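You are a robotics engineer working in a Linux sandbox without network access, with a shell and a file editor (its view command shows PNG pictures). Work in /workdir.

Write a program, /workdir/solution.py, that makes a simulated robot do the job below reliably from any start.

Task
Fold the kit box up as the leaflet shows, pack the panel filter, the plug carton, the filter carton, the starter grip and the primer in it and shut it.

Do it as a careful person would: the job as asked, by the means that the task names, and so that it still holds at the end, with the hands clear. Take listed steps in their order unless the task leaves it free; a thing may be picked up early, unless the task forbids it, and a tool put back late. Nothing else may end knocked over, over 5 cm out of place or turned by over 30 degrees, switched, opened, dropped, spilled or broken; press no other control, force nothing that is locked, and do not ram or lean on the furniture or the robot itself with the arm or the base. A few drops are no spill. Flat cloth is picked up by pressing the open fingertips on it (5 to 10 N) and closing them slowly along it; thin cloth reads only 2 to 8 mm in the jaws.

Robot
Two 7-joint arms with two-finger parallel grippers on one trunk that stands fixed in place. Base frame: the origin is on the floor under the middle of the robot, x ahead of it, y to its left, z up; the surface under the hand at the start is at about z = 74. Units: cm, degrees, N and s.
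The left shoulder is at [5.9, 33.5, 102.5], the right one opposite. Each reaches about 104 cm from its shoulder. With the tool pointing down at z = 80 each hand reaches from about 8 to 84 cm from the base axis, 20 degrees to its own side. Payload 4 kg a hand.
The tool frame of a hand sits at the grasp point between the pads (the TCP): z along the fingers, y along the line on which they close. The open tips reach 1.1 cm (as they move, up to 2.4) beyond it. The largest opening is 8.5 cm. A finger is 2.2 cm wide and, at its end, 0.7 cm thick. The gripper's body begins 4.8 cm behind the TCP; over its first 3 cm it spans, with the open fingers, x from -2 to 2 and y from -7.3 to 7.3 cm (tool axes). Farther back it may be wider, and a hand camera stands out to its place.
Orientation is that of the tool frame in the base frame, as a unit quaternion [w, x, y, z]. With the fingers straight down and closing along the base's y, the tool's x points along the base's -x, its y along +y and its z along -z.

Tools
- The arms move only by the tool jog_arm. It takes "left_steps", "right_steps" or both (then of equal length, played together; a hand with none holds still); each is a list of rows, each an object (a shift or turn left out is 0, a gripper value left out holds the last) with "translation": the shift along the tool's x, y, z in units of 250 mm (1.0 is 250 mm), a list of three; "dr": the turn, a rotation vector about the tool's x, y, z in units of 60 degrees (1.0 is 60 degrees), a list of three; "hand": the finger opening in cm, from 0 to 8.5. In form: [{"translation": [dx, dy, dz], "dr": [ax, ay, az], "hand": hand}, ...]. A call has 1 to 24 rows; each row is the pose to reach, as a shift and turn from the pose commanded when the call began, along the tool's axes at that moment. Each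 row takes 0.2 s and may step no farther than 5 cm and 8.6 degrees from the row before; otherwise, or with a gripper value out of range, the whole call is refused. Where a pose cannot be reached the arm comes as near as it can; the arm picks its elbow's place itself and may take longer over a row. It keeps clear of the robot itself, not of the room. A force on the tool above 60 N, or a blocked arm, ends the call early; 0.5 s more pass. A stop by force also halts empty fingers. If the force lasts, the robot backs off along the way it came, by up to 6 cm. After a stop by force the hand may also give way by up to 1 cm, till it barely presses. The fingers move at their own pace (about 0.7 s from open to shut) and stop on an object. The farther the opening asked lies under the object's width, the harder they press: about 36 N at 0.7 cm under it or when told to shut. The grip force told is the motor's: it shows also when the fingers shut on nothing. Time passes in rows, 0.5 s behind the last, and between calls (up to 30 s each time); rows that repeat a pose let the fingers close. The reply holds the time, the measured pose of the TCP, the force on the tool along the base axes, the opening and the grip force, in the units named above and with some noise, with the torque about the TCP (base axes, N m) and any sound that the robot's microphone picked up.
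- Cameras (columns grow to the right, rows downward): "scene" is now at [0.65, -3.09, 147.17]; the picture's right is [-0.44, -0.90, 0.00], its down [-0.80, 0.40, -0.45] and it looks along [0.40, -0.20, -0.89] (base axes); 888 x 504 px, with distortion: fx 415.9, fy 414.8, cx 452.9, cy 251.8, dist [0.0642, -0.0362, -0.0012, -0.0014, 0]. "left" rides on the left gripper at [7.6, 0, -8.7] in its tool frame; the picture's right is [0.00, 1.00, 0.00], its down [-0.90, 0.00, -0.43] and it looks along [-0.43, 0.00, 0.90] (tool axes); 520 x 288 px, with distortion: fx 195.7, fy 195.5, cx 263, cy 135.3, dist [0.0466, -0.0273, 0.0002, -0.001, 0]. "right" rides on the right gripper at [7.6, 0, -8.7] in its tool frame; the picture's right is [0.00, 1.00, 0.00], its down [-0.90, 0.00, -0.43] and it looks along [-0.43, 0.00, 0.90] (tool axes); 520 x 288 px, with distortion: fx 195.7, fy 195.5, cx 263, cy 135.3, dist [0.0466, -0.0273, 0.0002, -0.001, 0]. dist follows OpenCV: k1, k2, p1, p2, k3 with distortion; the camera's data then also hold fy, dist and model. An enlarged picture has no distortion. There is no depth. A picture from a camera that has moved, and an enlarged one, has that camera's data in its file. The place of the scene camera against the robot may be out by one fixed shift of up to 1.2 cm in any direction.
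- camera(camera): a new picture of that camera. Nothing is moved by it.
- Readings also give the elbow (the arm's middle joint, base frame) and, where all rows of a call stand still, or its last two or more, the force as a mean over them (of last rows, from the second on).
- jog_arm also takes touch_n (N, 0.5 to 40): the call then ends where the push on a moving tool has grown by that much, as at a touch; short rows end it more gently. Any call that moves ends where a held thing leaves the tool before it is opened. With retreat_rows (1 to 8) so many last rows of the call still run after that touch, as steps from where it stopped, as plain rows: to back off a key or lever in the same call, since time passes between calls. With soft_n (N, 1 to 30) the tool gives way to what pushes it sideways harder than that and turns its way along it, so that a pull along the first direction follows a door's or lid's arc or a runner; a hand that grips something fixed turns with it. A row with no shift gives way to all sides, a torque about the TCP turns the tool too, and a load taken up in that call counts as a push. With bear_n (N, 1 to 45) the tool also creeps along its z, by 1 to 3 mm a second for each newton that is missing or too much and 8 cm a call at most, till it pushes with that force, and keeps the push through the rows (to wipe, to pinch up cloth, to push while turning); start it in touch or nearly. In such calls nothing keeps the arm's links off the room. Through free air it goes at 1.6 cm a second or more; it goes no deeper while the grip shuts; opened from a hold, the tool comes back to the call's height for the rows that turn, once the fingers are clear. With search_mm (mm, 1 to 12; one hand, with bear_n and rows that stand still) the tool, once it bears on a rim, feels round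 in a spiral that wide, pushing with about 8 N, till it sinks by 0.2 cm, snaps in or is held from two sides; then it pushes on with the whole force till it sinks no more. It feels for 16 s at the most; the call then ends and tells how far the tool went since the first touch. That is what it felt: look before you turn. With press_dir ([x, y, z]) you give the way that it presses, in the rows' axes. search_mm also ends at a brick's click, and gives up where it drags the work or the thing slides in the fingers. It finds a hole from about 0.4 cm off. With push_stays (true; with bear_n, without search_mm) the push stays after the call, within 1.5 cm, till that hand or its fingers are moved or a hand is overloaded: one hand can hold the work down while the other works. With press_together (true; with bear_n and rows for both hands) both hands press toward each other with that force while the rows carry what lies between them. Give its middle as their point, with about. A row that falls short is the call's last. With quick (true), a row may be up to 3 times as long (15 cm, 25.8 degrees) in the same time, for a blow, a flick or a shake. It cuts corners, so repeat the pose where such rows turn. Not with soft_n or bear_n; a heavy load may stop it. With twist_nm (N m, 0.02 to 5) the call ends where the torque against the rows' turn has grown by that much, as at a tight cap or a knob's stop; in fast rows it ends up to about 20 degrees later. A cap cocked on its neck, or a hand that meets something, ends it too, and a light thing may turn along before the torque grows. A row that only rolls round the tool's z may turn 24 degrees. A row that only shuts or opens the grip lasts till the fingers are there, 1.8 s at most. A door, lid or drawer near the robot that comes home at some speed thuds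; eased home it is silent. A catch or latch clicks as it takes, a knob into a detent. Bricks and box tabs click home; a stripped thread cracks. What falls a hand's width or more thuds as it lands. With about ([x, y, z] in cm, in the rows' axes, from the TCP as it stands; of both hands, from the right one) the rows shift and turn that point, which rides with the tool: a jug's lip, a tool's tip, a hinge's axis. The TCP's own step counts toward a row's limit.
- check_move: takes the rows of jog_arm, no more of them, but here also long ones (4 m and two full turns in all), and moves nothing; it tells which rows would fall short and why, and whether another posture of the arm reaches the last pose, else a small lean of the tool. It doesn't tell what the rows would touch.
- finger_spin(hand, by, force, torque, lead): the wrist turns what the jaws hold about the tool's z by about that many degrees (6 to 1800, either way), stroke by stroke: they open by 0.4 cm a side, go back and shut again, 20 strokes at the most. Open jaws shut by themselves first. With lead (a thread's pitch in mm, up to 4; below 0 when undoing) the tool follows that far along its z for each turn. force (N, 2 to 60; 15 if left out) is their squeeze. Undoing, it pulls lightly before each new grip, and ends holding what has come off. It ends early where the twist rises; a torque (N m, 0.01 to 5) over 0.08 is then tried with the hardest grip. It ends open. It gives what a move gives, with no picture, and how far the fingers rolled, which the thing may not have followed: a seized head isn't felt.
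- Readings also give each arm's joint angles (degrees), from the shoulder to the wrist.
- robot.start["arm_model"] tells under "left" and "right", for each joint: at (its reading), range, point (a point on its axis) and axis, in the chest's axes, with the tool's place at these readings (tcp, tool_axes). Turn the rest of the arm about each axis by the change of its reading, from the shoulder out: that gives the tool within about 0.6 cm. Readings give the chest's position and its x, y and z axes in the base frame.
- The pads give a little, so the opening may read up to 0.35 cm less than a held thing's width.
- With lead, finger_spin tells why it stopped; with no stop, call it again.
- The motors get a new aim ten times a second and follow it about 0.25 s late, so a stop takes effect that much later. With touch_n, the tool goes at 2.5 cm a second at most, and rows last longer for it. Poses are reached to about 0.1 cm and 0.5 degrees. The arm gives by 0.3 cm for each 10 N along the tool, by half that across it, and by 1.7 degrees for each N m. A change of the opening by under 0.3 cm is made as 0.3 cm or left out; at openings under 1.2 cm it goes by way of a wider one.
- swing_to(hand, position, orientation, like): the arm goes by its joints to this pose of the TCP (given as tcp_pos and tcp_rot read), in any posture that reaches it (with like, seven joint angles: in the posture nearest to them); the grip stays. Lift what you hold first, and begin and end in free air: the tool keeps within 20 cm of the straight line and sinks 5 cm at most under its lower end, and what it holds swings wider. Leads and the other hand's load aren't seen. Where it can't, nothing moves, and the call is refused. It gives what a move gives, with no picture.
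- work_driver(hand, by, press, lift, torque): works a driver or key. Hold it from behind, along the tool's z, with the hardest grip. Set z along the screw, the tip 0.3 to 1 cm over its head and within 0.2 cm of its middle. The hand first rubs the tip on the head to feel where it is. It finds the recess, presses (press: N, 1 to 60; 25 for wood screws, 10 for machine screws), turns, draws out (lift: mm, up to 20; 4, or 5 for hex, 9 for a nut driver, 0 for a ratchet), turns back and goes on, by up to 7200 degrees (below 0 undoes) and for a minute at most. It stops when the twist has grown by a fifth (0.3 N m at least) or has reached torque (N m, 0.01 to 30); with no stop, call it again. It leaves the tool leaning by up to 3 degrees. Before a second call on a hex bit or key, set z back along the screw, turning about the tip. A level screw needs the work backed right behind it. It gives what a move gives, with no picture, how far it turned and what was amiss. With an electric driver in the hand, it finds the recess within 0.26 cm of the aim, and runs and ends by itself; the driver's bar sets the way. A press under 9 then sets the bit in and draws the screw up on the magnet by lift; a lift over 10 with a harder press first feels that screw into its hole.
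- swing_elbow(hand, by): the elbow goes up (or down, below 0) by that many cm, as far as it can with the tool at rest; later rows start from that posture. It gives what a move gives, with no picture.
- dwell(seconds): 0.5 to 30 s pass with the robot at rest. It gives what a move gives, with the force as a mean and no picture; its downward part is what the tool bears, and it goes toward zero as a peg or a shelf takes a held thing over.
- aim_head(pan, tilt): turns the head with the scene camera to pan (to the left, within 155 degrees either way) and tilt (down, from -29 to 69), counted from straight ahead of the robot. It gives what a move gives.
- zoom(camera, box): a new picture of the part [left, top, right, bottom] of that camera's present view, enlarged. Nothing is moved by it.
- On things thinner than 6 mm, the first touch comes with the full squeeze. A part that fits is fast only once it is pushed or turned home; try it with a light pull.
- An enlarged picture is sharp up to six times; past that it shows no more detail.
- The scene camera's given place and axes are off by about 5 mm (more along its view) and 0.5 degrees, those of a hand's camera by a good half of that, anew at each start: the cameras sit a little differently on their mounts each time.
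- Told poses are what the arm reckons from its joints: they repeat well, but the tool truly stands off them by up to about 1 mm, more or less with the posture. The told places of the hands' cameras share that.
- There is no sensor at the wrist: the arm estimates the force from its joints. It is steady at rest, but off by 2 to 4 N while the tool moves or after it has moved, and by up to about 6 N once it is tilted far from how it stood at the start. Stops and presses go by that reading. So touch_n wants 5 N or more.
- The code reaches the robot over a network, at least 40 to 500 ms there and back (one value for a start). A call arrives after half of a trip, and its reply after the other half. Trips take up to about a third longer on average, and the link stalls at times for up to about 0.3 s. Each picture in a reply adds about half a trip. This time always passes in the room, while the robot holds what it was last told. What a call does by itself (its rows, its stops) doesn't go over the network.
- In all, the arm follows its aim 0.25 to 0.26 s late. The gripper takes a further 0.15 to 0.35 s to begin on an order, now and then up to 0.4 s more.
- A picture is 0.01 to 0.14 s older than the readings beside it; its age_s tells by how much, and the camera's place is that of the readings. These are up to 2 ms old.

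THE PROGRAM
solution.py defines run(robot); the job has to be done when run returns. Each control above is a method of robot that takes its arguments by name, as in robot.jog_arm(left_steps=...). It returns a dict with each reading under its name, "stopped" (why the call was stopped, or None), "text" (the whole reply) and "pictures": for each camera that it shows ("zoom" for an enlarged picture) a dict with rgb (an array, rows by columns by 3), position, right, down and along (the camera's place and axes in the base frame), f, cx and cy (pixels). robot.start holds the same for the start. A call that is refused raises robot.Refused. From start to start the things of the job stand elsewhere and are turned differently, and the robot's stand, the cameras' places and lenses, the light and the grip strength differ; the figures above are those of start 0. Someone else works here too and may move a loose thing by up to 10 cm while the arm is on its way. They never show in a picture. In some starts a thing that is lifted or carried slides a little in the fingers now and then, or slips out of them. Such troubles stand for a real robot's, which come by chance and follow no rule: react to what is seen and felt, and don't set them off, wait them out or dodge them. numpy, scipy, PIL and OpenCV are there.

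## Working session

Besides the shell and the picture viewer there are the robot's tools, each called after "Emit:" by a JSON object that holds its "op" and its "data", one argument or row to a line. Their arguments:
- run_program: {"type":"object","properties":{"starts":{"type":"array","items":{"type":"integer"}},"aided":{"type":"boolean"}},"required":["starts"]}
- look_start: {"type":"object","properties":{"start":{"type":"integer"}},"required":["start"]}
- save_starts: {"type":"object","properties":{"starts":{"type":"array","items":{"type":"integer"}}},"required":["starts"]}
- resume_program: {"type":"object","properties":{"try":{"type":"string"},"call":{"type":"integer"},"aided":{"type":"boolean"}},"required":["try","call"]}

Start 0 reads:
t: 0.0
left_tcp_pos: [42.34, 17.88, 107.18]
left_tcp_rot: [0.0, -0.001, 1.0, 0.0]
left_contact_force: [0.0, 0.0, 0.0]
left_moment: [0.0, 0.0, 0.0]
left_grip_width: 8.51
left_finger_force: 0.1
left_joint angles: [-6.0, 14.8, -37.1, 87.7, 9.0, 80.4, 148.3]
left_elbow: [16.3, 34.8, 143.29]
right_tcp_pos: [54.44, -31.13, 99.59]
right_tcp_rot: [0.0, 0.0, 1.0, 0.0]
right_contact_force: [0.0, 0.0, 0.0]
right_moment: [0.0, 0.0, 0.0]
right_grip_width: 8.51
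right_finger_force: 0.1
right_joint angles: [-31.4, 39.5, -62.2, 80.4, 34.8, 80.6, 149.3]
right_elbow: [28.0, -47.52, 135.31]
chest position: [0.0, 0.02, 102.5]
chest axes: [[1.0, 0.0004, 0.0], [-0.0004, 1.0, 0.0], [0.0, 0.0, 1.0]]
head pan, tilt: [-26.3, 63.3]
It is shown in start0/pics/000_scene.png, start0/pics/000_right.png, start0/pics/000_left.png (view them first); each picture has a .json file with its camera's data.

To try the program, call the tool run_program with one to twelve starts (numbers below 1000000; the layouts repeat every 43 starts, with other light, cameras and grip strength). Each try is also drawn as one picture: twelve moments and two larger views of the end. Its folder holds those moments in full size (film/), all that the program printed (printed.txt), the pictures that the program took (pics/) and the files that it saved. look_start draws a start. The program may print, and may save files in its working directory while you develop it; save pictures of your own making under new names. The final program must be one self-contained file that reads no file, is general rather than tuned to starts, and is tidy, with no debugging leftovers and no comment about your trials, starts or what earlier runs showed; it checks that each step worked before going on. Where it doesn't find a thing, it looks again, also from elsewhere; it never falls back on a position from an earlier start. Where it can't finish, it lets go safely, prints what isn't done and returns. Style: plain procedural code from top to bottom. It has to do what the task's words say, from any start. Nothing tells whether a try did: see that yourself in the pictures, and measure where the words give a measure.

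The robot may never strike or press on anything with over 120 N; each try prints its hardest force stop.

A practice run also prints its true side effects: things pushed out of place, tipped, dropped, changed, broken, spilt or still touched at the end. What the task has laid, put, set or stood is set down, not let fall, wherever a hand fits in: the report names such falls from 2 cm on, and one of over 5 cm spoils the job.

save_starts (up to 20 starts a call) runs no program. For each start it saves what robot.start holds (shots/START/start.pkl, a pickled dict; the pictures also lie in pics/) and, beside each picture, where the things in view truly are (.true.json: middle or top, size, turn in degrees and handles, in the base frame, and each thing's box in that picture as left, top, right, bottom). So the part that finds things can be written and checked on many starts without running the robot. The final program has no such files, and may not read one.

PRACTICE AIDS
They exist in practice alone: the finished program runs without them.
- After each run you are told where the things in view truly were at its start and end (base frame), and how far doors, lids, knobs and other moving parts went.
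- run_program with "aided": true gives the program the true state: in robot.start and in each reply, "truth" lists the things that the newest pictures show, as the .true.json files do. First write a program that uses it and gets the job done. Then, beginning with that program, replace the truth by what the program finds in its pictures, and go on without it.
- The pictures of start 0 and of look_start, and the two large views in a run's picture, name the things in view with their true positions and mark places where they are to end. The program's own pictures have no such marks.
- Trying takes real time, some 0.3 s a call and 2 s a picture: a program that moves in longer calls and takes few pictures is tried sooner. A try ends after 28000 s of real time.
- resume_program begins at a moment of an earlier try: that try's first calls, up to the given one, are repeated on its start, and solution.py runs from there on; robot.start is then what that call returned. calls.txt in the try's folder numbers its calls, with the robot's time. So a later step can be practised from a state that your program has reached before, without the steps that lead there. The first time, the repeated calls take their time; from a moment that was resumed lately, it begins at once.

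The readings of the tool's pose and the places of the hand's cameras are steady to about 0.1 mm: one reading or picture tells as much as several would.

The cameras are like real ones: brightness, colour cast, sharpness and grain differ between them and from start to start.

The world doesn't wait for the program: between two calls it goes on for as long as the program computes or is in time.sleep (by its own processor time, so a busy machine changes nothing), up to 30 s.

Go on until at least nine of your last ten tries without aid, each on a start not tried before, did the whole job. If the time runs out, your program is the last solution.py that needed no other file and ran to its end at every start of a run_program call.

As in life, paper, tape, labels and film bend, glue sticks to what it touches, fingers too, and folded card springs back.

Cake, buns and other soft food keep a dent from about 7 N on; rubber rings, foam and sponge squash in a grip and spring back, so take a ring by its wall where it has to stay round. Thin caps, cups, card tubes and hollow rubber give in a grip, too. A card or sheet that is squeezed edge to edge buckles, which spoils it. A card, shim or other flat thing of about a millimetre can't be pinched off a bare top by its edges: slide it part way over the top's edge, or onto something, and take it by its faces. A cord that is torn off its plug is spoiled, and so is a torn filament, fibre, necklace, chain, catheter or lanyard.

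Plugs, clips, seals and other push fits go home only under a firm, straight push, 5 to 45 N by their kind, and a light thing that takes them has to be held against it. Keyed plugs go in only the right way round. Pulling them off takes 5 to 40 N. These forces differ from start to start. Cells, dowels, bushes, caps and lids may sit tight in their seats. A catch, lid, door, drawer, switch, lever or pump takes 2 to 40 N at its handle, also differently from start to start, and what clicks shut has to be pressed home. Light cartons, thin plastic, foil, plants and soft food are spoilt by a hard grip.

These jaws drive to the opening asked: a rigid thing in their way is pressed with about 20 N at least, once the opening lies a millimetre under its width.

```bash
cd /workdir; ls -laR . | head -60; cat start0/pics/*.json; nproc; free -g; python3 -V
```

```text
.:
total 16
drwxr-xr-x  4 agent agent 4096 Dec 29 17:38 .
drwxr-xr-x 22 root  root  4096 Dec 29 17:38 ..
drwxr-xr-x  2 agent agent 4096 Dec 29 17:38 pics
drwxr-xr-x  3 agent agent 4096 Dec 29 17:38 start0

./pics:
total 8
drwxr-xr-x 2 agent agent 4096 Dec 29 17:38 .
drwxr-xr-x 4 agent agent 4096 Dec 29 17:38 ..

./start0:
total 12
drwxr-xr-x 3 agent agent 4096 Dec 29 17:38 .
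drwxr-xr-x 4 agent agent 4096 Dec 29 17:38 ..
drwxr-xr-x 2 agent agent 4096 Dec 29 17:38 pics

./start0/pics:
total 1036
drwxr-xr-x 2 agent agent   4096 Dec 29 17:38 .
drwxr-xr-x 3 agent agent   4096 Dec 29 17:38 ..
-rw-r--r-- 1 agent agent    272 Jan  1  1970 000_left.json
-rw-r--r-- 1 agent agent 225255 Jan  1  1970 000_left.png
-rw-r--r-- 1 agent agent    274 Jan  1  1970 000_right.json
-rw-r--r-- 1 agent agent 233521 Jan  1  1970 000_right.png
-rw-r--r-- 1 agent agent    276 Jan  1  1970 000_scene.json
-rw-r--r-- 1 agent agent 574581 Jan  1  1970 000_scene.png
{"position": [34.67, 17.98, 115.86], "right": [-0.0006, 1.0, -0.0013], "down": [0.9022, 0.001, 0.4315], "along": [0.4315, -0.0009, -0.9022], "f": 195.7, "cx": 263.0, "cy": 135.3, "fy": 195.5, "dist": [0.0466, -0.0273, 0.0002, -0.001, 0], "model": "radial", "age_s": 0.091}{"position": [46.85, -31.09, 108.25], "right": [0.0009, 1.0, -0.0008], "down": [0.9022, -0.0005, 0.4311], "along": [0.4311, -0.0011, -0.9022], "f": 195.7, "cx": 263.0, "cy": 135.3, "fy": 195.5, "dist": [0.0466, -0.0273, 0.0002, -0.001, 0], "model": "radial", "age_s": 0.104}{"position": [0.65, -3.09, 147.17], "right": [-0.4428, -0.8966, 0.0], "down": [-0.8012, 0.3957, -0.4489], "along": [0.4025, -0.1988, -0.8936], "f": 415.9, "cx": 452.9, "cy": 251.8, "fy": 414.8, "dist": [0.0642, -0.0362, -0.0012, -0.0014, 0], "model": "radial", "age_s": 0.105}2
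               total        used        free      shared  buff/cache   available
Mem:               3           0           3           0           0           3
Swap:              0           0           0
Python 3.13.15
```

View /workdir/start0/pics/000_scene.png

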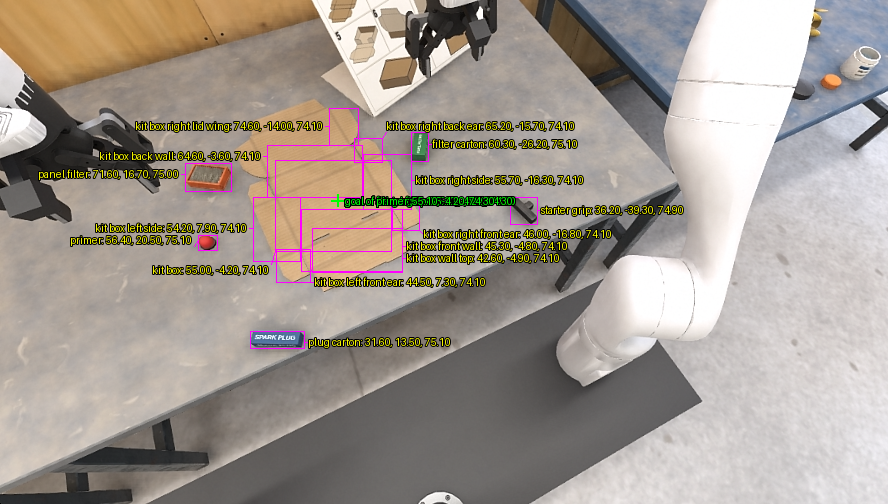

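View /workdir/start0/pics/000_right.png

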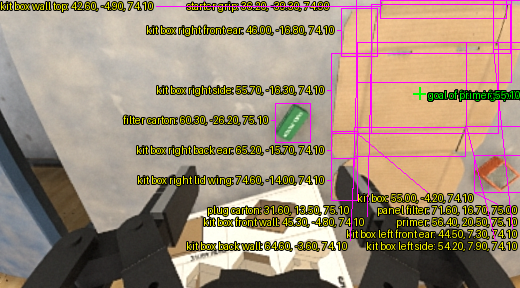

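View /workdir/start0/pics/000_left.png

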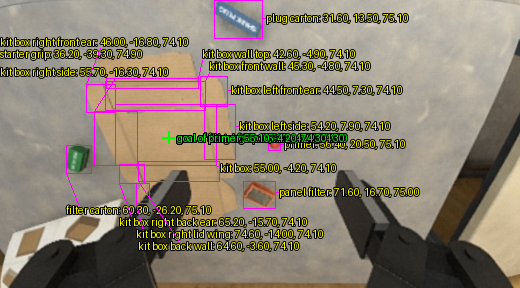

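Emit:
{"op": "save_starts", "data": {
  "starts": [0,1,2,3,4,5,6,7,8,9,10,11,12,13,14,15,16,17,18,19]
}}

```text
shots/0: start.pkl, pics/000_scene.true.json, pics/000_right.true.json, pics/000_left.true.json
shots/1: start.pkl, pics/000_scene.true.json, pics/000_right.true.json, pics/000_left.true.json
shots/2: start.pkl, pics/000_scene.true.json, pics/000_right.true.json, pics/000_left.true.json
shots/3: start.pkl, pics/000_scene.true.json, pics/000_right.true.json, pics/000_left.true.json
shots/4: start.pkl, pics/000_scene.true.json, pics/000_right.true.json, pics/000_left.true.json
shots/5: start.pkl, pics/000_scene.true.json, pics/000_right.true.json, pics/000_left.true.json
shots/6: start.pkl, pics/000_scene.true.json, pics/000_right.true.json, pics/000_left.true.json
shots/7: start.pkl, pics/000_scene.true.json, pics/000_right.true.json, pics/000_left.true.json
shots/8: start.pkl, pics/000_scene.true.json, pics/000_right.true.json, pics/000_left.true.json
shots/9: start.pkl, pics/000_scene.true.json, pics/000_right.true.json, pics/000_left.true.json
shots/10: start.pkl, pics/000_scene.true.json, pics/000_right.true.json, pics/000_left.true.json
shots/11: start.pkl, pics/000_scene.true.json, pics/000_right.true.json, pics/000_left.true.json
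shots/12: start.pkl, pics/000_scene.true.json, pics/000_right.true.json, pics/000_left.true.json
shots/13: start.pkl, pics/000_scene.true.json, pics/000_right.true.json, pics/000_left.true.json
shots/14: start.pkl, pics/000_scene.true.json, pics/000_right.true.json, pics/000_left.true.json
shots/15: start.pkl, pics/000_scene.true.json, pics/000_right.true.json, pics/000_left.true.json
shots/16: start.pkl, pics/000_scene.true.json, pics/000_right.true.json, pics/000_left.true.json
shots/17: start.pkl, pics/000_scene.true.json, pics/000_right.true.json, pics/000_left.true.json
shots/18: start.pkl, pics/000_scene.true.json, pics/000_right.true.json, pics/000_left.true.json
shots/19: start.pkl, pics/000_scene.true.json, pics/000_right.true.json, pics/000_left.true.json
```

```bash
cd /workdir; ls shots/0 shots/0/pics; cat shots/0/pics/000_scene.true.json; echo; python3 -c "
import pickle
d=pickle.load(open('shots/0/start.pkl','rb'))
for k,v in d.items():
    if k=='pictures':
        for c,p in v.items(): print(c,{a:(b if a!='rgb' else b.shape) for a,b in p.items()})
    else: print(k,repr(v))
"; pip list 2>/dev/null
```

```text
shots/0:
pics
start.pkl

shots/0/pics:
000_left.json
000_left.png
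000_left.true.json
000_right.json
000_right.png
000_right.true.json
000_scene.json
000_scene.png
000_scene.true.json
{"time_s": 0.0, "things": [{"name": "kit box", "centre": [55.0, -4.2, 74.1], "size": [19.3, 14.3, 0.3], "yaw": -86.0, "tilt": 0, "foot_top_z": [74.0, 74.3], "box": [275, 160, 391, 251]}, {"name": "panel filter", "centre": [71.6, 16.7, 75.0], "size": [7.0, 4.8, 2.0], "yaw": -123.0, "tilt": 0, "foot_top_z": [74.0, 76.0], "box": [185, 163, 231, 191]}, {"name": "kit box inside", "top": [55.1, -4.2, 74.3], "size": [16.6, 10.6], "yaw": -86.0}, {"name": "plug carton", "centre": [31.6, 13.5, 75.1], "size": [8.0, 2.2, 2.2], "yaw": -118.0, "tilt": 0, "foot_top_z": [74.0, 76.2], "box": [250, 331, 304, 348]}, {"name": "filter carton", "centre": [60.3, -26.2, 75.1], "size": [6.2, 3.0, 2.2], "yaw": -30.0, "tilt": 0, "foot_top_z": [74.0, 76.2], "box": [411, 132, 428, 161]}, {"name": "starter grip", "centre": [36.2, -39.3, 74.9], "size": [6.8, 3.2, 1.8], "yaw": 13.0, "tilt": 0, "foot_top_z": [74.0, 75.8], "box": [510, 197, 537, 224]}, {"name": "primer", "centre": [56.4, 20.5, 75.1], "size": [2.8, 2.8, 2.2], "yaw": -22.0, "tilt": 0, "foot_top_z": [74.0, 76.1], "box": [198, 235, 217, 250]}, {"name": "kit box right side", "centre": [55.7, -16.3, 74.1], "moves": "turns", "axis": [-1.0, -0.06, 0.0], "pivot": [55.5, -13.8, 74.1], "now": 0.0, "shut_open": [90.0, 0.0], "box": [363, 154, 411, 209]}, {"name": "kit box right front ear", "centre": [46.0, -16.8, 74.1], "handles": [[43.7, -16.6, 74.1]], "moves": "turns", "axis": [-0.06, 1.0, 0.0], "pivot": [48.9, -16.7, 74.1], "now": -0.0, "shut_open": [90.0, 0.0], "box": [392, 199, 419, 230]}, {"name": "kit box right back ear", "centre": [65.2, -15.7, 74.1], "handles": [[67.3, -15.1, 74.1]], "moves": "turns", "axis": [0.06, -1.0, 0.0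], "pivot": [62.5, -15.9, 74.1], "now": 0.0, "shut_open": [90.0, 0.0], "box": [354, 138, 382, 162]}, {"name": "kit box left front ear", "centre": [44.5, 7.3, 74.1], "handles": [[42.3, 6.2, 74.1]], "moves": "turns", "axis": [-0.06, 1.0, 0.0], "pivot": [47.4, 7.6, 74.1], "now": -0.0, "shut_open": [90.0, 0.0], "box": [276, 249, 310, 282]}, {"name": "kit box left side", "centre": [54.2, 7.9, 74.1], "moves": "turns", "axis": [1.0, 0.06, 0.0], "pivot": [54.4, 5.5, 74.1], "now": 0.0, "shut_open": [90.0, 0.0], "box": [253, 197, 300, 261]}, {"name": "kit box right lid wing", "centre": [74.6, -14.0, 74.1], "handles": [[75.9, -15.4, 74.1]], "moves": "turns", "axis": [-1.0, -0.06, 0.0], "pivot": [74.2, -12.2, 74.1], "now": 0.0, "shut_open": [90.0, 0.0], "box": [329, 108, 358, 145]}, {"name": "kit box front wall", "centre": [45.3, -4.8, 74.1], "moves": "turns", "axis": [-0.06, 1.0, 0.0], "pivot": [47.8, -4.6, 74.1], "now": -0.0, "shut_open": [90.0, 0.0], "box": [301, 209, 402, 271]}, {"name": "kit box wall top", "centre": [42.6, -4.9, 74.1], "moves": "turns", "axis": [-0.06, 1.0, 0.0], "pivot": [42.9, -4.9, 74.1], "now": -0.0, "shut_open": [90.0, 0.0], "box": [312, 228, 402, 272]}, {"name": "kit box back wall", "centre": [64.6, -3.6, 74.1], "moves": "turns", "axis": [0.06, -1.0, 0.0], "pivot": [62.1, -3.7, 74.1], "now": -0.0, "shut_open": [90.0, 0.0], "box": [267, 145, 362, 197]}]}
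stopped None
text 't: 0.0\nleft_tcp_pos: [42.34, 17.88, 107.18]\nleft_tcp_rot: [0.0, -0.001, 1.0, 0.0]\nleft_contact_force: [0.0, 0.0, 0.0]\nleft_moment: [0.0, 0.0, 0.0]\nleft_grip_width: 8.51\nleft_finger_force: 0.1\nleft_joint angles: [-6.0, 14.8, -37.1, 87.7, 9.0, 80.4, 148.3]\nleft_elbow: [16.3, 34.8, 143.29]\nright_tcp_pos: [54.44, -31.13, 99.59]\nright_tcp_rot: [0.0, 0.0, 1.0, 0.0]\nright_contact_force: [0.0, 0.0, 0.0]\nright_moment: [0.0, 0.0, 0.0]\nright_grip_width: 8.51\nright_finger_force: 0.1\nright_joint angles: [-31.4, 39.5, -62.2, 80.4, 34.8, 80.6, 149.3]\nright_elbow: [28.0, -47.52, 135.31]\nchest position: [0.0, 0.02, 102.5]\nchest axes: [[1.0, 0.0004, 0.0], [-0.0004, 1.0, 0.0], [0.0, 0.0, 1.0]]\nhead pan, tilt: [-26.3, 63.3]'
t 0.0
left_tcp_pos [42.34, 17.88, 107.18]
left_tcp_rot [0.0, -0.001, 1.0, 0.0]
left_contact_force [0.0, 0.0, 0.0]
left_moment [0.0, 0.0, 0.0]
left_grip_width 8.51
left_finger_force 0.1
left_joint angles [-6.0, 14.8, -37.1, 87.7, 9.0, 80.4, 148.3]
left_elbow [16.3, 34.8, 143.29]
right_tcp_pos [54.44, -31.13, 99.59]
right_tcp_rot [0.0, 0.0, 1.0, 0.0]
right_contact_force [0.0, 0.0, 0.0]
right_moment [0.0, 0.0, 0.0]
right_grip_width 8.51
right_finger_force 0.1
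right_joint angles [-31.4, 39.5, -62.2, 80.4, 34.8, 80.6, 149.3]
right_elbow [28.0, -47.52, 135.31]
chest position [0.0, 0.02, 102.5]
chest axes [[1.0, 0.0004, 0.0], [-0.0004, 1.0, 0.0], [0.0, 0.0, 1.0]]
head pan, tilt [-26.3, 63.3]
scene {'position': array([  0.65,  -3.09, 147.17]), 'right': array([-0.4428, -0.8966,  0.    ]), 'down': array([-0.8012,  0.3957, -0.4489]), 'along': array([ 0.4025, -0.1988, -0.8936]), 'f': 415.9, 'cx': 452.9, 'cy': 251.8, 'fy': 414.8, 'dist': array([ 0.0642, -0.0362, -0.0012, -0.0014,  0.    ]), 'model': 'radial', 'age_s': 0.105, 'rgb': (504, 888, 3)}
right {'position': array([ 46.85, -31.09, 108.25]), 'right': array([ 9.e-04,  1.e+00, -8.e-04]), 'down': array([ 9.022e-01, -5.000e-04,  4.311e-01]), 'along': array([ 0.4311, -0.0011, -0.9022]), 'f': 195.7, 'cx': 263.0, 'cy': 135.3, 'fy': 195.5, 'dist': array([ 0.0466, -0.0273,  0.0002, -0.001 ,  0.    ]), 'model': 'radial', 'age_s': 0.104, 'rgb': (288, 520, 3)}
left {'position': array([ 34.67,  17.98, 115.86]), 'right': array([-6.0e-04,  1.0e+00, -1.3e-03]), 'down': array([0.9022, 0.001 , 0.4315]), 'along': array([ 4.315e-01, -9.000e-04, -9.022e-01]), 'f': 195.7, 'cx': 263.0, 'cy': 135.3, 'fy': 195.5, 'dist': array([ 0.0466, -0.0273,  0.0002, -0.001 ,  0.    ]), 'model': 'radial', 'age_s': 0.091, 'rgb': (288, 520, 3)}
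arm_model {'left': {'at': [-6.02, 14.84, -37.09, 87.75, 8.99, 80.39, 148.3], 'range': [[-175.0, 175.0], [-126.0, 126.0], [-175.0, 175.0], [2.0, 145.0], [-175.0, 175.0], [-117.0, 117.0], [-175.0, 175.0]], 'point': [[6.0, 33.0, -12.84], [5.94, 33.53, 0.0], [11.24, 34.73, 20.34], [16.28, 34.75, 40.77], [33.46, 23.42, 37.41], [42.34, 17.93, 35.64], [42.34, 17.9, 18.9]], 'axis': [[0.0, 0.0, -1.0], [-0.1048, 0.9945, 0.0], [0.2547, 0.0268, 0.9666], [0.4962, 0.8544, -0.1545], [0.8394, -0.5175, -0.1662], [0.5248, 0.8513, -0.0004], [0.0005, -0.0008, -1.0]], 'slides': [False, False, False, False, False, False, False], 'tcp': [42.35, 17.89, 4.69], 'tool_axes': [[-1.0, -0.0008, -0.0005], [-0.0008, 1.0, -0.0008], [0.0005, -0.0008, -1.0]]}, 'right': {'at': [-31.45, 39.47, -62.18, 80.39, 34.76, 80.59, 149.29], 'range': [[-175.0, 175.0], [-126.0, 126.0], [-175.0, 175.0], [2.0, 145.0], [-175.0, 175.0], [-117.0, 117.0], [-175.0, 175.0]], 'point': [[6.0, -33.0, -12.84], [5.72, -33.46, 0.0], [16.8, -40.98, 16.24], [27.99, -47.48, 32.84], [45.46, -36.5, 29.79], [54.44, -31.16, 28.06], [54.43, -31.15, 11.31]], 'axis': [[0.0, 0.0, 1.0], [0.5217, 0.8531, 0.0], [-0.5423, 0.3316, -0.772], [-0.339, 0.7543, 0.5622], [-0.8485, -0.5033, 0.1636], [-0.5102, 0.86, -0.0003], [-0.0001, 0.0003, 1.0]], 'slides': [False, False, False, False, False, False, False], 'tcp': [54.43, -31.15, -2.89], 'tool_axes': [[-1.0, 0.0006, -0.0001], [0.0006, 1.0, -0.0003], [0.0001, -0.0003, -1.0]]}}
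```

View /workdir/shots/0/pics/000_scene.png

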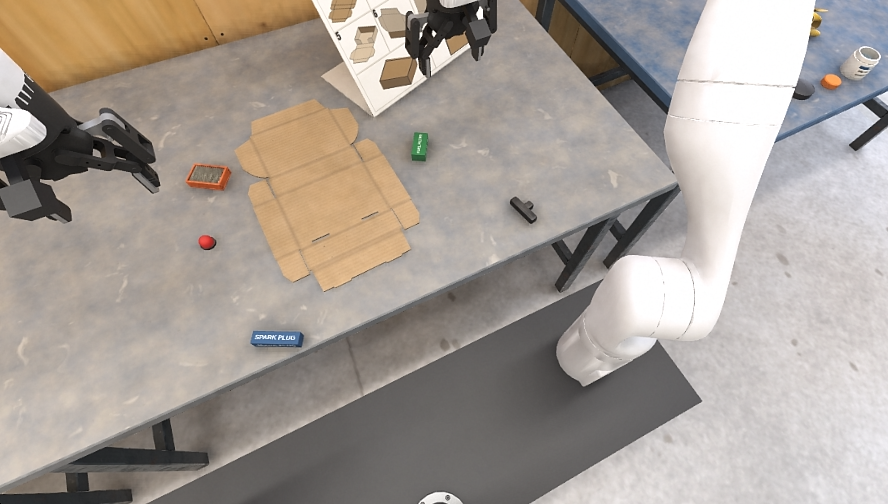

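```bash
cd /workdir; mkdir -p dev tmp; cat > dev/mont.py <<'E'
import sys,cv2,numpy as np
def mont(files,out,cols=2,w=888):
    ims=[cv2.imread(f) for f in files]
    ims=[cv2.resize(i,(w,int(i.shape[0]*w/i.shape[1])),interpolation=cv2.INTER_AREA if i.shape[1]>w else cv2.INTER_CUBIC) for i in ims]
    h=max(i.shape[0] for i in ims)
    ims=[np.pad(i,((0,h-i.shape[0]),(0,0),(0,0))) for i in ims]
    for i,f in zip(ims,files): cv2.putText(i,f[-34:],(4,14),0,0.45,(0,0,255),1)
    while len(ims)%cols: ims.append(np.zeros_like(ims[0]))
    cv2.imwrite(out,np.vstack([np.hstack(ims[r:r+cols]) for r in range(0,len(ims),cols)]))
if __name__=='__main__':
    mont(sys.argv[4:],sys.argv[1],int(sys.argv[2]),int(sys.argv[3]))
E
python3 dev/mont.py tmp/m1.png 3 660 shots/{1,2,3,4,5,6,7,8,9}/pics/000_scene.png
python3 dev/mont.py tmp/m2.png 3 660 shots/{10,11,12,13,14,15,16,17,18}/pics/000_scene.png
python3 - <<'E'
import json,pickle
for s in range(20):
    T={}
    for c in ['scene','left','right']:
        for t in json.load(open(f'shots/{s}/pics/000_{c}.true.json'))['things']: T[t['name']]=t
    d=pickle.load(open(f'shots/{s}/start.pkl','rb'))
    print(s,d['left_tcp_pos'],d['right_tcp_pos'],d['head pan, tilt'],d['chest position'])
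    for n,t in T.items():
        if 'size' in t: print('    ',n,t.get('centre',t.get('top')),t['size'],t['yaw'])
E
```

```text
0 [42.34, 17.88, 107.18] [54.44, -31.13, 99.59] [-26.3, 63.3] [0.0, 0.02, 102.5]
     kit box [55.0, -4.2, 74.1] [19.3, 14.3, 0.3] -86.0
     panel filter [71.6, 16.7, 75.0] [7.0, 4.8, 2.0] -123.0
     kit box inside [55.1, -4.2, 74.3] [16.6, 10.6] -86.0
     plug carton [31.6, 13.5, 75.1] [8.0, 2.2, 2.2] -118.0
     filter carton [60.3, -26.2, 75.1] [6.2, 3.0, 2.2] -30.0
     starter grip [36.2, -39.3, 74.9] [6.8, 3.2, 1.8] 13.0
     primer [56.4, 20.5, 75.1] [2.8, 2.8, 2.2] -22.0
1 [55.49, 29.1, 98.32] [52.82, -12.73, 102.28] [5.2, 56.0] [-0.0, -0.01, 102.48]
     kit box [46.1, 0.9, 74.1] [19.3, 14.3, 0.3] -82.0
     panel filter [51.6, 23.2, 75.0] [7.0, 4.8, 2.0] 106.0
     kit box inside [46.3, 0.9, 74.3] [16.6, 10.6] -82.0
     plug carton [74.6, 29.0, 75.1] [8.0, 2.2, 2.2] -123.0
     filter carton [54.5, -21.9, 75.1] [6.2, 3.0, 2.2] -43.0
     starter grip [35.8, -23.8, 74.9] [6.8, 3.2, 1.8] -128.0
     primer [44.3, 25.3, 75.1] [2.8, 2.8, 2.2] -82.0
2 [47.12, 45.35, 107.52] [37.6, -1.04, 105.8] [9.4, 56.1] [-0.01, -0.0, 102.49]
     kit box [54.0, 11.9, 74.1] [19.3, 14.3, 0.3] -84.0
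     panel filter [49.1, 41.2, 75.0] [7.0, 4.8, 2.0] 125.0
     kit box inside [54.1, 11.9, 74.3] [16.6, 10.6] -84.0
     plug carton [34.1, 39.3, 75.1] [8.0, 2.2, 2.2] -94.0
     filter carton [62.7, -11.9, 75.1] [6.2, 3.0, 2.2] 114.0
     starter grip [44.2, -11.7, 74.9] [6.8, 3.2, 1.8] -49.0
     primer [66.0, 34.6, 75.1] [2.8, 2.8, 2.2] -49.0
3 [53.76, 31.79, 98.95] [51.24, -18.1, 103.9] [7.0, 56.1] [0.01, -0.01, 102.49]
     kit box [53.9, 1.5, 74.1] [19.3, 14.3, 0.3] -122.0
     panel filter [48.1, 30.2, 75.0] [7.0, 4.8, 2.0] 32.0
     kit box inside [54.0, 1.4, 74.3] [16.6, 10.6] -122.0
     plug carton [35.9, 25.9, 75.1] [8.0, 2.2, 2.2] -99.0
     filter carton [37.5, -17.5, 75.1] [6.2, 3.0, 2.2] 131.0
     starter grip [60.6, -26.9, 74.9] [6.8, 3.2, 1.8] -85.0
     primer [71.3, 15.4, 75.1] [2.8, 2.8, 2.2] -112.0
4 [49.07, 44.64, 108.13] [45.66, -5.58, 100.54] [24.6, 54.0] [0.01, 0.01, 102.49]
     kit box [42.8, 16.9, 74.1] [19.3, 14.3, 0.3] -103.0
     panel filter [47.4, 37.5, 75.0] [7.0, 4.8, 2.0] -94.0
     kit box inside [42.9, 16.9, 74.3] [16.6, 10.6] -103.0
     plug carton [35.9, 37.9, 75.1] [8.0, 2.2, 2.2] 20.0
     filter carton [32.8, -19.3, 75.1] [6.2, 3.0, 2.2] 25.0
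     starter grip [47.7, -16.7, 74.9] [6.8, 3.2, 1.8] -161.0
     primer [76.7, 19.6, 75.1] [2.8, 2.8, 2.2] 24.0
5 [50.1, 28.91, 101.05] [45.45, -7.0, 107.89] [-4.1, 61.9] [-0.0, 0.01, 102.45]
     kit box [47.2, 8.2, 74.1] [19.3, 14.3, 0.3] -81.0
     panel filter [50.3, 31.0, 75.0] [7.0, 4.8, 2.0] 139.0
     kit box inside [47.4, 8.2, 74.3] [16.6, 10.6] -81.0
     plug carton [41.3, 30.8, 75.1] [8.0, 2.2, 2.2] -113.0
     filter carton [47.8, -18.4, 75.1] [6.2, 3.0, 2.2] -59.0
     starter grip [43.0, -29.0, 74.9] [6.8, 3.2, 1.8] -49.0
     primer [32.8, 34.6, 75.1] [2.8, 2.8, 2.2] -155.0
6 [46.75, 27.79, 100.72] [49.97, -21.37, 101.31] [4.4, 57.2] [0.01, -0.0, 102.48]
     kit box [52.3, 0.2, 74.1] [19.3, 14.3, 0.3] -94.0
     panel filter [47.8, 22.6, 75.0] [7.0, 4.8, 2.0] 95.0
     kit box inside [52.5, 0.2, 74.3] [16.6, 10.6] -94.0
     plug carton [40.5, 37.8, 75.1] [8.0, 2.2, 2.2] 4.0
     filter carton [60.1, -32.9, 75.1] [6.2, 3.0, 2.2] 4.0
     starter grip [47.1, -21.7, 74.9] [6.8, 3.2, 1.8] -60.0
     primer [54.0, 28.0, 75.1] [2.8, 2.8, 2.2] 152.0
7 [51.62, 35.63, 101.63] [37.53, -2.58, 101.54] [1.5, 61.4] [0.0, 0.01, 102.48]
     kit box [47.8, 11.4, 74.1] [19.3, 14.3, 0.3] -113.0
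     panel filter [62.1, 30.6, 75.0] [7.0, 4.8, 2.0] -18.0
     kit box inside [47.9, 11.4, 74.3] [16.6, 10.6] -113.0
     plug carton [27.4, 30.2, 75.1] [8.0, 2.2, 2.2] -47.0
     filter carton [49.0, -20.1, 75.1] [6.2, 3.0, 2.2] 110.0
     starter grip [35.3, -14.4, 74.9] [6.8, 3.2, 1.8] 111.0
     primer [51.1, 30.3, 75.1] [2.8, 2.8, 2.2] 153.0
8 [55.94, 28.46, 97.92] [52.18, -15.14, 100.88] [10.5, 56.2] [0.0, -0.01, 102.5]
     kit box [51.6, 1.3, 74.1] [19.3, 14.3, 0.3] -98.0
     panel filter [33.4, 17.4, 75.0] [7.0, 4.8, 2.0] -75.0
     kit box inside [51.8, 1.3, 74.3] [16.6, 10.6] -98.0
     plug carton [41.3, 29.6, 75.1] [8.0, 2.2, 2.2] 160.0
     filter carton [39.1, -18.4, 75.1] [6.2, 3.0, 2.2] -40.0
     starter grip [50.2, -21.3, 74.9] [6.8, 3.2, 1.8] 74.0
     primer [70.9, 31.8, 75.1] [2.8, 2.8, 2.2] -144.0
9 [53.21, 33.85, 99.67] [50.13, -21.06, 103.35] [19.6, 68.8] [-0.01, 0.0, 102.46]
     kit box [49.0, 0.2, 74.1] [19.3, 14.3, 0.3] -58.0
     panel filter [45.0, 30.7, 75.0] [7.0, 4.8, 2.0] -169.0
     kit box inside [49.1, 0.2, 74.3] [16.6, 10.6] -58.0
     plug carton [34.1, 22.2, 75.1] [8.0, 2.2, 2.2] -141.0
     filter carton [60.2, -28.5, 75.1] [6.2, 3.0, 2.2] 94.0
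     starter grip [32.4, -24.3, 74.9] [6.8, 3.2, 1.8] -116.0
     primer [43.8, 23.8, 75.1] [2.8, 2.8, 2.2] -165.0
10 [49.02, 23.46, 101.97] [52.36, -14.52, 102.03] [4.5, 56.1] [-0.01, 0.01, 102.48]
     kit box [48.0, 0.8, 74.1] [19.3, 14.3, 0.3] -106.0
     panel filter [47.4, 31.4, 75.0] [7.0, 4.8, 2.0] 40.0
     kit box inside [48.2, 0.8, 74.3] [16.6, 10.6] -106.0
     plug carton [33.7, 25.1, 75.1] [8.0, 2.2, 2.2] -148.0
     filter carton [34.2, -16.8, 75.1] [6.2, 3.0, 2.2] -175.0
     starter grip [41.3, -28.7, 74.9] [6.8, 3.2, 1.8] -166.0
     primer [73.4, 16.4, 75.1] [2.8, 2.8, 2.2] 166.0
11 [46.56, 42.02, 101.54] [37.63, -0.94, 105.9] [16.8, 56.2] [0.01, -0.01, 102.48]
     kit box [57.2, 14.4, 74.1] [19.3, 14.3, 0.3] -78.0
     panel filter [43.2, 51.1, 75.0] [7.0, 4.8, 2.0] -118.0
     kit box inside [57.4, 14.4, 74.3] [16.6, 10.6] -78.0
     plug carton [35.0, 41.7, 75.1] [8.0, 2.2, 2.2] 157.0
     filter carton [44.0, -8.6, 75.1] [6.2, 3.0, 2.2] 18.0
     starter grip [56.5, -10.0, 74.9] [6.8, 3.2, 1.8] -42.0
     primer [42.9, 30.7, 75.1] [2.8, 2.8, 2.2] 154.0
12 [48.51, 24.5, 98.92] [52.47, -14.04, 101.62] [-3.6, 58.3] [0.01, 0.0, 102.48]
     kit box [45.2, 2.3, 74.1] [19.3, 14.3, 0.3] -83.0
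     panel filter [39.1, 22.9, 75.0] [7.0, 4.8, 2.0] -10.0
     kit box inside [45.4, 2.3, 74.3] [16.6, 10.6] -83.0
     plug carton [49.2, 23.7, 75.1] [8.0, 2.2, 2.2] -154.0
     filter carton [32.0, -24.6, 75.1] [6.2, 3.0, 2.2] -98.0
     starter grip [69.1, -19.1, 74.9] [6.8, 3.2, 1.8] 153.0
     primer [29.1, 26.6, 75.1] [2.8, 2.8, 2.2] 40.0
13 [50.92, 19.02, 100.2] [47.93, -25.65, 104.35] [-15.9, 61.9] [-0.01, 0.02, 102.47]
     kit box [56.0, -5.2, 74.1] [19.3, 14.3, 0.3] -66.0
     panel filter [34.1, 18.8, 75.0] [7.0, 4.8, 2.0] -38.0
     kit box inside [56.1, -5.1, 74.3] [16.6, 10.6] -66.0
     plug carton [35.8, 8.9, 75.1] [8.0, 2.2, 2.2] 156.0
     filter carton [44.6, -36.6, 75.1] [6.2, 3.0, 2.2] 49.0
     starter grip [33.1, -16.8, 74.9] [6.8, 3.2, 1.8] -129.0
     primer [49.6, 20.1, 75.1] [2.8, 2.8, 2.2] -178.0
14 [49.63, 22.1, 105.24] [53.36, -10.18, 102.19] [-0.2, 59.4] [0.0, 0.0, 102.49]
     kit box [52.1, 1.0, 74.1] [19.3, 14.3, 0.3] -103.0
     panel filter [43.9, 25.8, 75.0] [7.0, 4.8, 2.0] 91.0
     kit box inside [52.2, 1.0, 74.3] [16.6, 10.6] -103.0
     plug carton [55.9, 30.9, 75.1] [8.0, 2.2, 2.2] 153.0
     filter carton [34.3, -17.0, 75.1] [6.2, 3.0, 2.2] -9.0
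     starter grip [51.8, -31.2, 74.9] [6.8, 3.2, 1.8] 173.0
     primer [37.0, 27.1, 75.1] [2.8, 2.8, 2.2] 38.0
15 [54.49, 31.0, 99.32] [53.32, -10.5, 99.65] [2.2, 54.9] [0.0, 0.0, 102.5]
     kit box [50.6, 5.1, 74.1] [19.3, 14.3, 0.3] -83.0
     panel filter [57.7, 34.3, 75.0] [7.0, 4.8, 2.0] -54.0
     kit box inside [50.8, 5.1, 74.3] [16.6, 10.6] -83.0
     plug carton [43.0, 24.7, 75.1] [8.0, 2.2, 2.2] 172.0
     filter carton [39.7, -20.2, 75.1] [6.2, 3.0, 2.2] -86.0
     starter grip [47.6, -35.5, 74.9] [6.8, 3.2, 1.8] -176.0
     primer [70.9, 36.2, 75.1] [2.8, 2.8, 2.2] 173.0
16 [42.46, 17.54, 107.49] [51.64, -16.79, 97.61] [10.2, 59.8] [-0.01, -0.01, 102.47]
     kit box [43.1, -1.0, 74.1] [19.3, 14.3, 0.3] -91.0
     panel filter [27.9, 20.7, 75.0] [7.0, 4.8, 2.0] -103.0
     kit box inside [43.3, -1.0, 74.3] [16.6, 10.6] -91.0
     plug carton [43.9, 34.2, 75.1] [8.0, 2.2, 2.2] 138.0
     filter carton [32.5, -26.0, 75.1] [6.2, 3.0, 2.2] 100.0
     starter grip [43.6, -21.8, 74.9] [6.8, 3.2, 1.8] 120.0
     primer [63.9, 19.1, 75.1] [2.8, 2.8, 2.2] 60.0
17 [56.67, 31.48, 97.53] [42.37, -17.94, 106.52] [-4.6, 56.9] [-0.0, 0.01, 102.48]
     kit box [53.1, 10.1, 74.1] [19.3, 14.3, 0.3] -109.0
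     panel filter [38.3, -9.4, 75.0] [7.0, 4.8, 2.0] -29.0
     kit box inside [53.3, 10.1, 74.3] [16.6, 10.6] -109.0
     plug carton [72.1, 25.9, 75.1] [8.0, 2.2, 2.2] -93.0
     filter carton [54.0, -25.7, 75.1] [6.2, 3.0, 2.2] -153.0
     starter grip [48.9, -11.8, 74.9] [6.8, 3.2, 1.8] -92.0
     primer [57.8, 31.8, 75.1] [2.8, 2.8, 2.2] -180.0
18 [56.35, 27.43, 97.86] [51.82, -16.19, 100.62] [15.4, 57.2] [0.01, -0.01, 102.48]
     kit box [55.4, 5.0, 74.1] [19.3, 14.3, 0.3] -106.0
     panel filter [74.6, 24.7, 75.0] [7.0, 4.8, 2.0] -171.0
     kit box inside [55.5, 5.0, 74.3] [16.6, 10.6] -106.0
     plug carton [49.4, 33.9, 75.1] [8.0, 2.2, 2.2] 68.0
     filter carton [41.6, -14.5, 75.1] [6.2, 3.0, 2.2] 39.0
     starter grip [59.3, -21.7, 74.9] [6.8, 3.2, 1.8] -157.0
     primer [60.8, 22.9, 75.1] [2.8, 2.8, 2.2] 135.0
19 [53.67, 30.55, 99.41] [53.18, -11.09, 100.38] [1.7, 60.0] [-0.01, -0.01, 102.47]
     kit box [56.7, 12.8, 74.1] [19.3, 14.3, 0.3] -88.0
     panel filter [32.9, 31.7, 75.0] [7.0, 4.8, 2.0] 42.0
     kit box inside [56.8, 12.8, 74.3] [16.6, 10.6] -88.0
     plug carton [31.1, 9.1, 75.1] [8.0, 2.2, 2.2] 122.0
     filter carton [32.8, -25.8, 75.1] [6.2, 3.0, 2.2] 113.0
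     starter grip [56.0, -10.6, 74.9] [6.8, 3.2, 1.8] 66.0
     primer [61.6, 37.0, 75.1] [2.8, 2.8, 2.2] -90.0
```

View /workdir/tmp/m1.png

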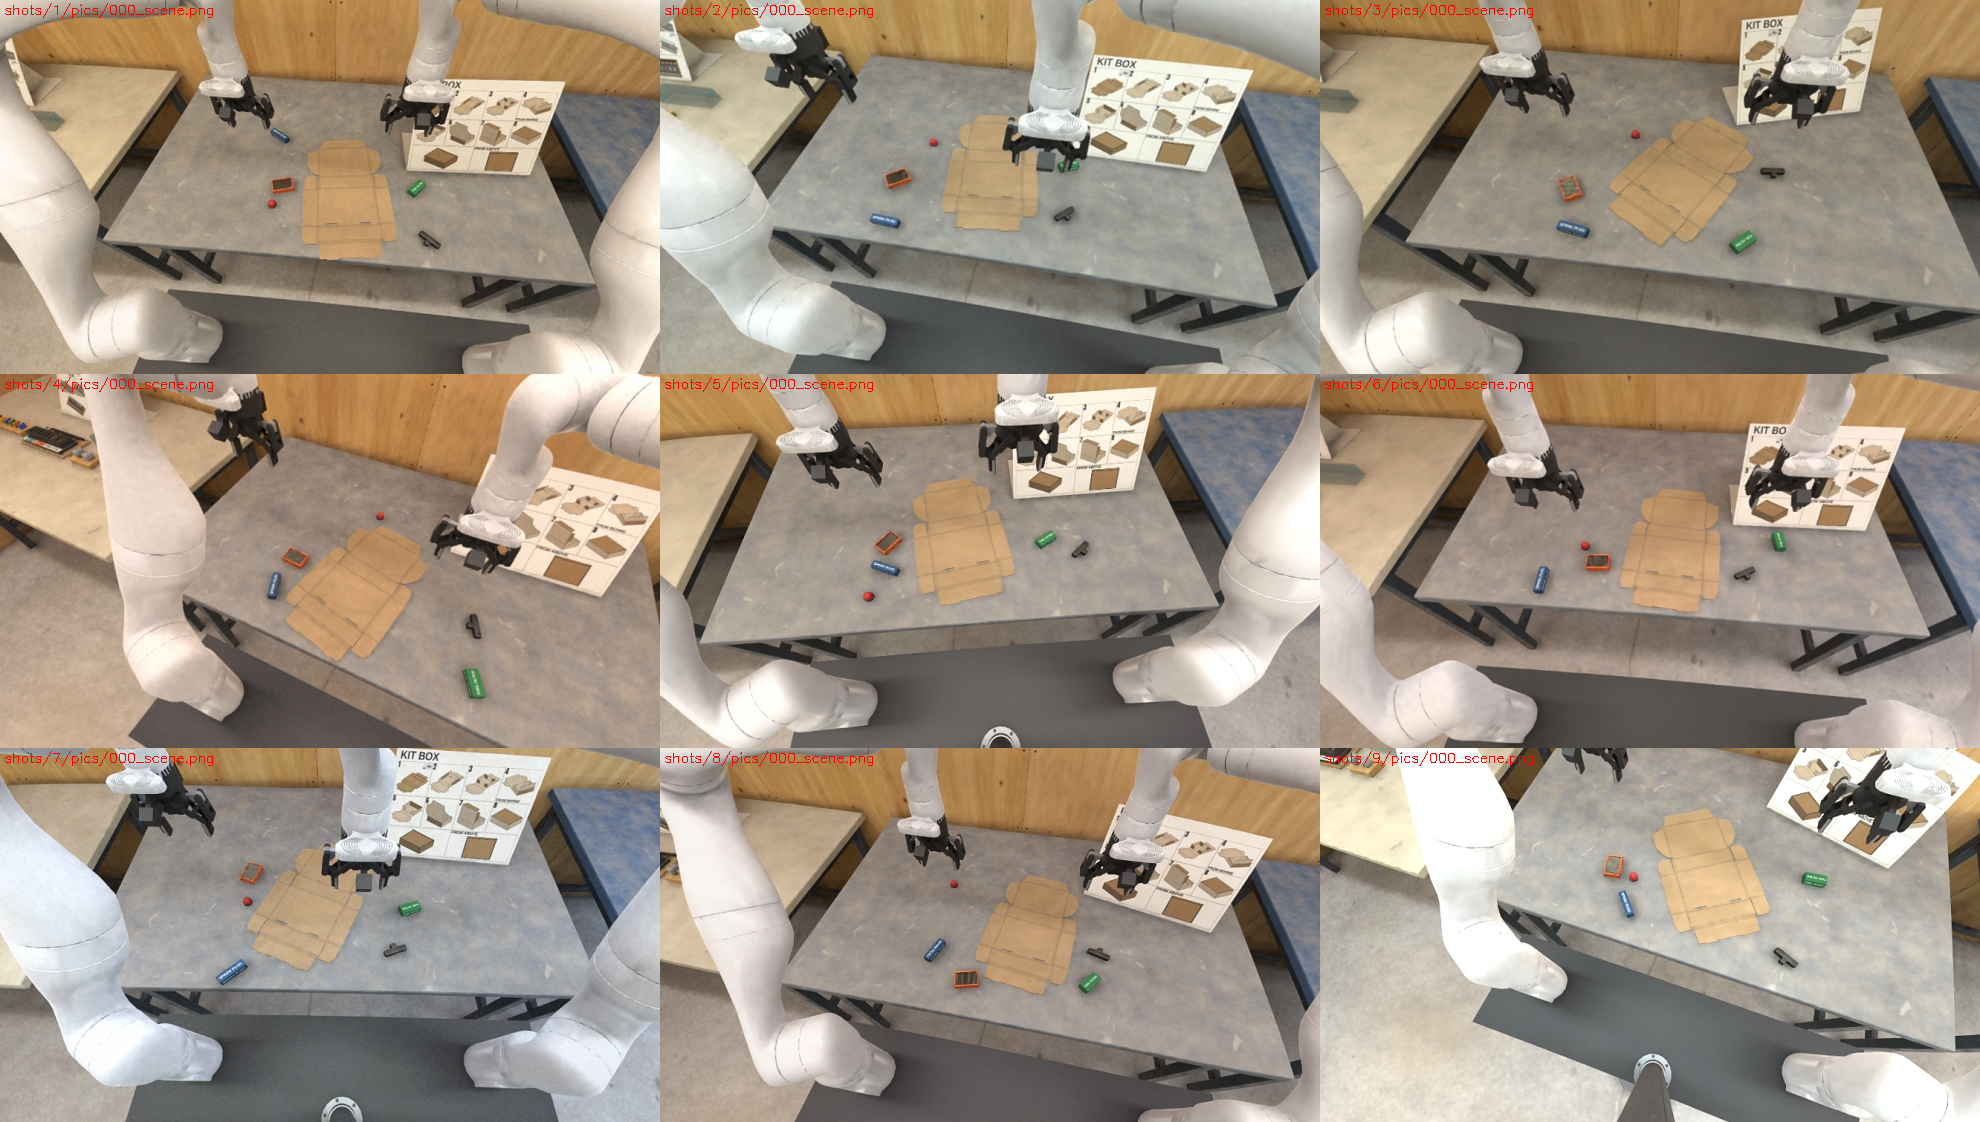

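View /workdir/tmp/m2.png

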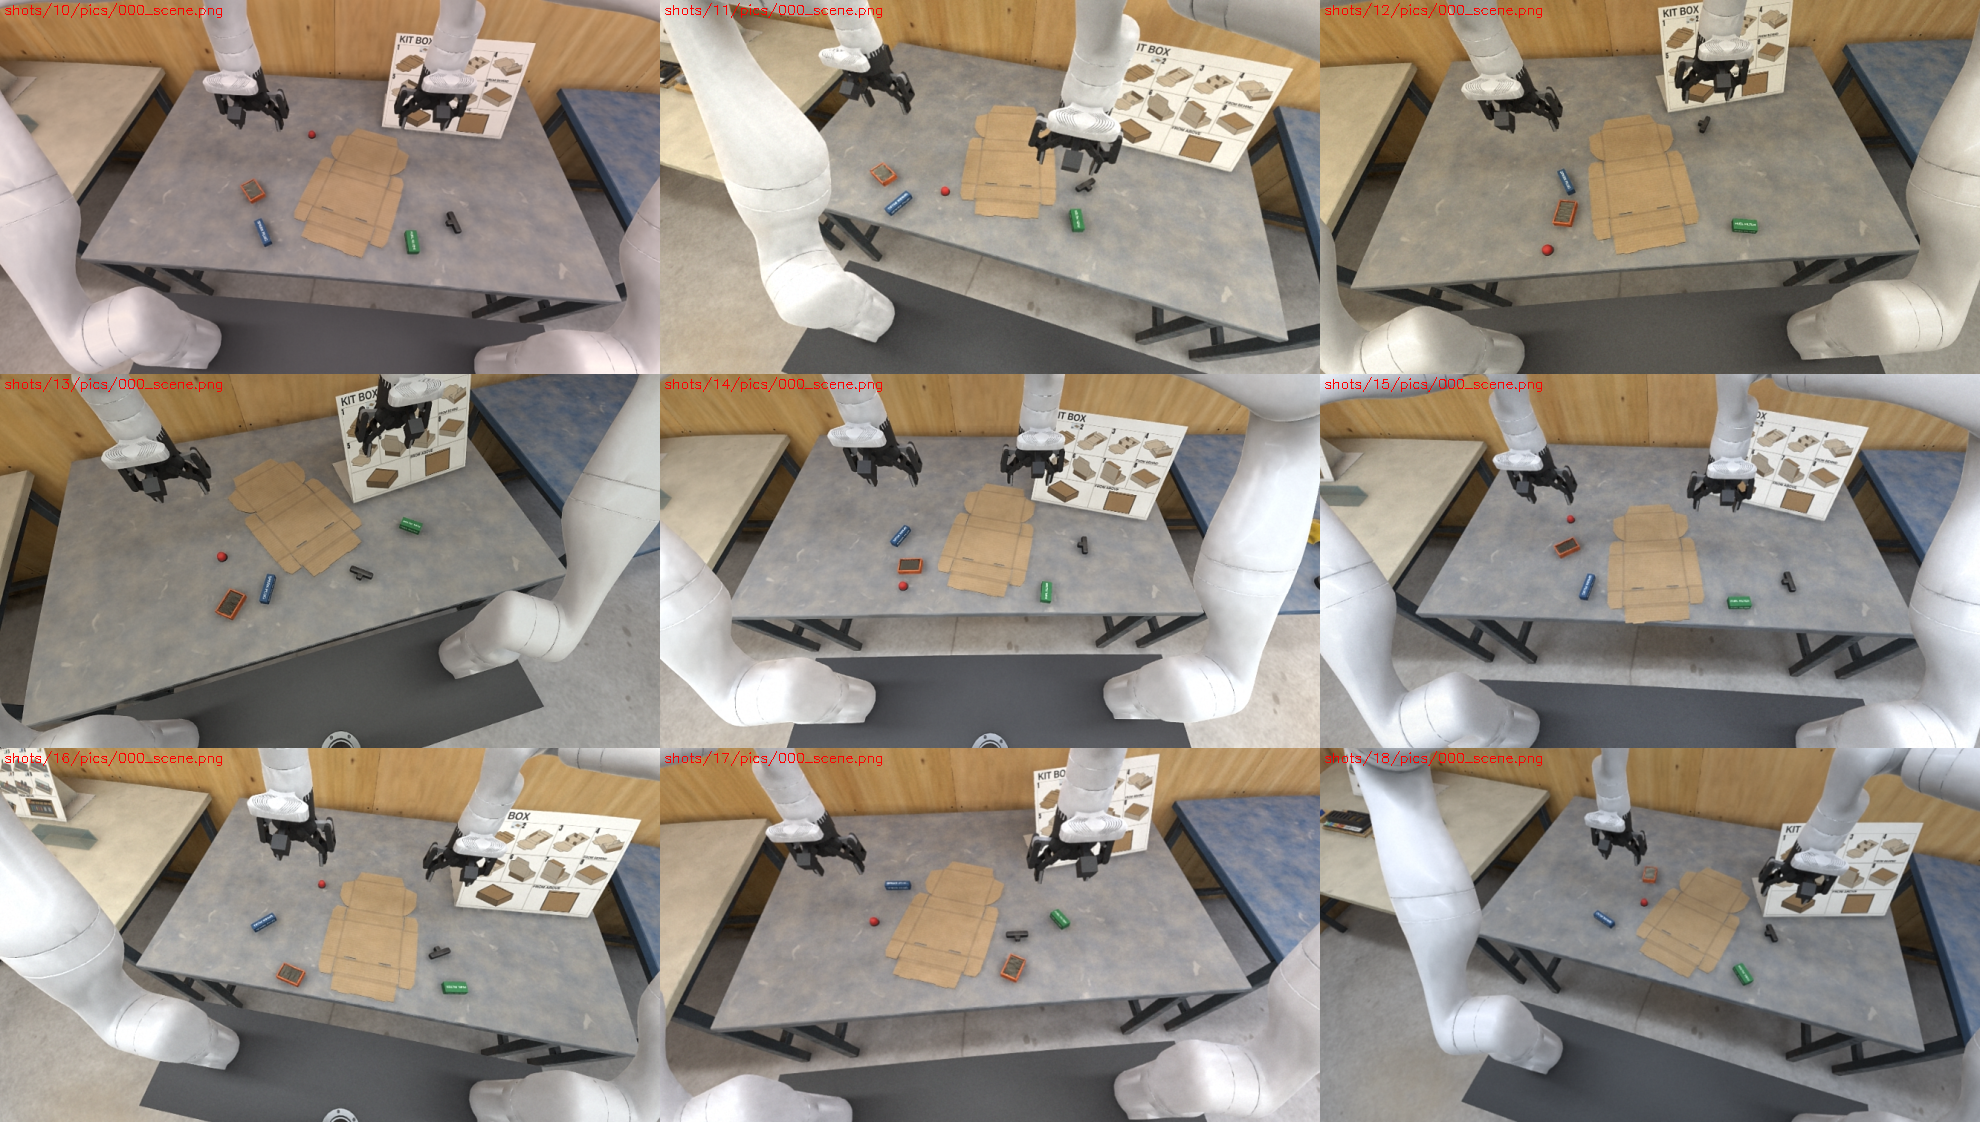

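```bash
cd /workdir; cat > solution.py <<'E'
import numpy as np, json, cv2, pickle
from scipy.spatial.transform import Rotation as Rot
def proj(p,X):
    d=np.array(X)-p['position']; z=d@p['along']
    return np.array([p['cx']+p['f']*(d@p['right'])/z, p['cy']+p['f']*(d@p['down'])/z])
def run(robot):
    s=robot.start
    print(json.dumps(s.get('truth')))
    r=robot.swing_to(hand='right',position=[35,-45,105],orientation=[0,0,1,0]); print(r['text'])
    r=robot.swing_to(hand='left',position=[35,45,105],orientation=[0,0,1,0]); print(r['text'])
    r=robot.aim_head(pan=0,tilt=50); print(r['text'], r['pictures'].keys())
    r=robot.camera(camera='scene')
    print(json.dumps(r.get('truth')))
    p=r['pictures']['scene']
    for X,h in [([80,-25,88],110),([78,-18,90],50),([78,-32,90],50),([78,-18,80],50),([78,-32,80],50),([50,0,74],150),([42,0,74],74),([68,0,74],74)]:
        u=proj(p,X)
        r=robot.zoom(camera='scene',box=[int(max(0,u[0]-h*1.5)),int(max(0,u[1]-h)),int(u[0]+h*1.5),int(u[1]+h)])
        print(r['text'],r['pictures']['zoom']['rgb'].shape)
    print(json.dumps(r.get('truth')))
E
```

```text
(no output)
```

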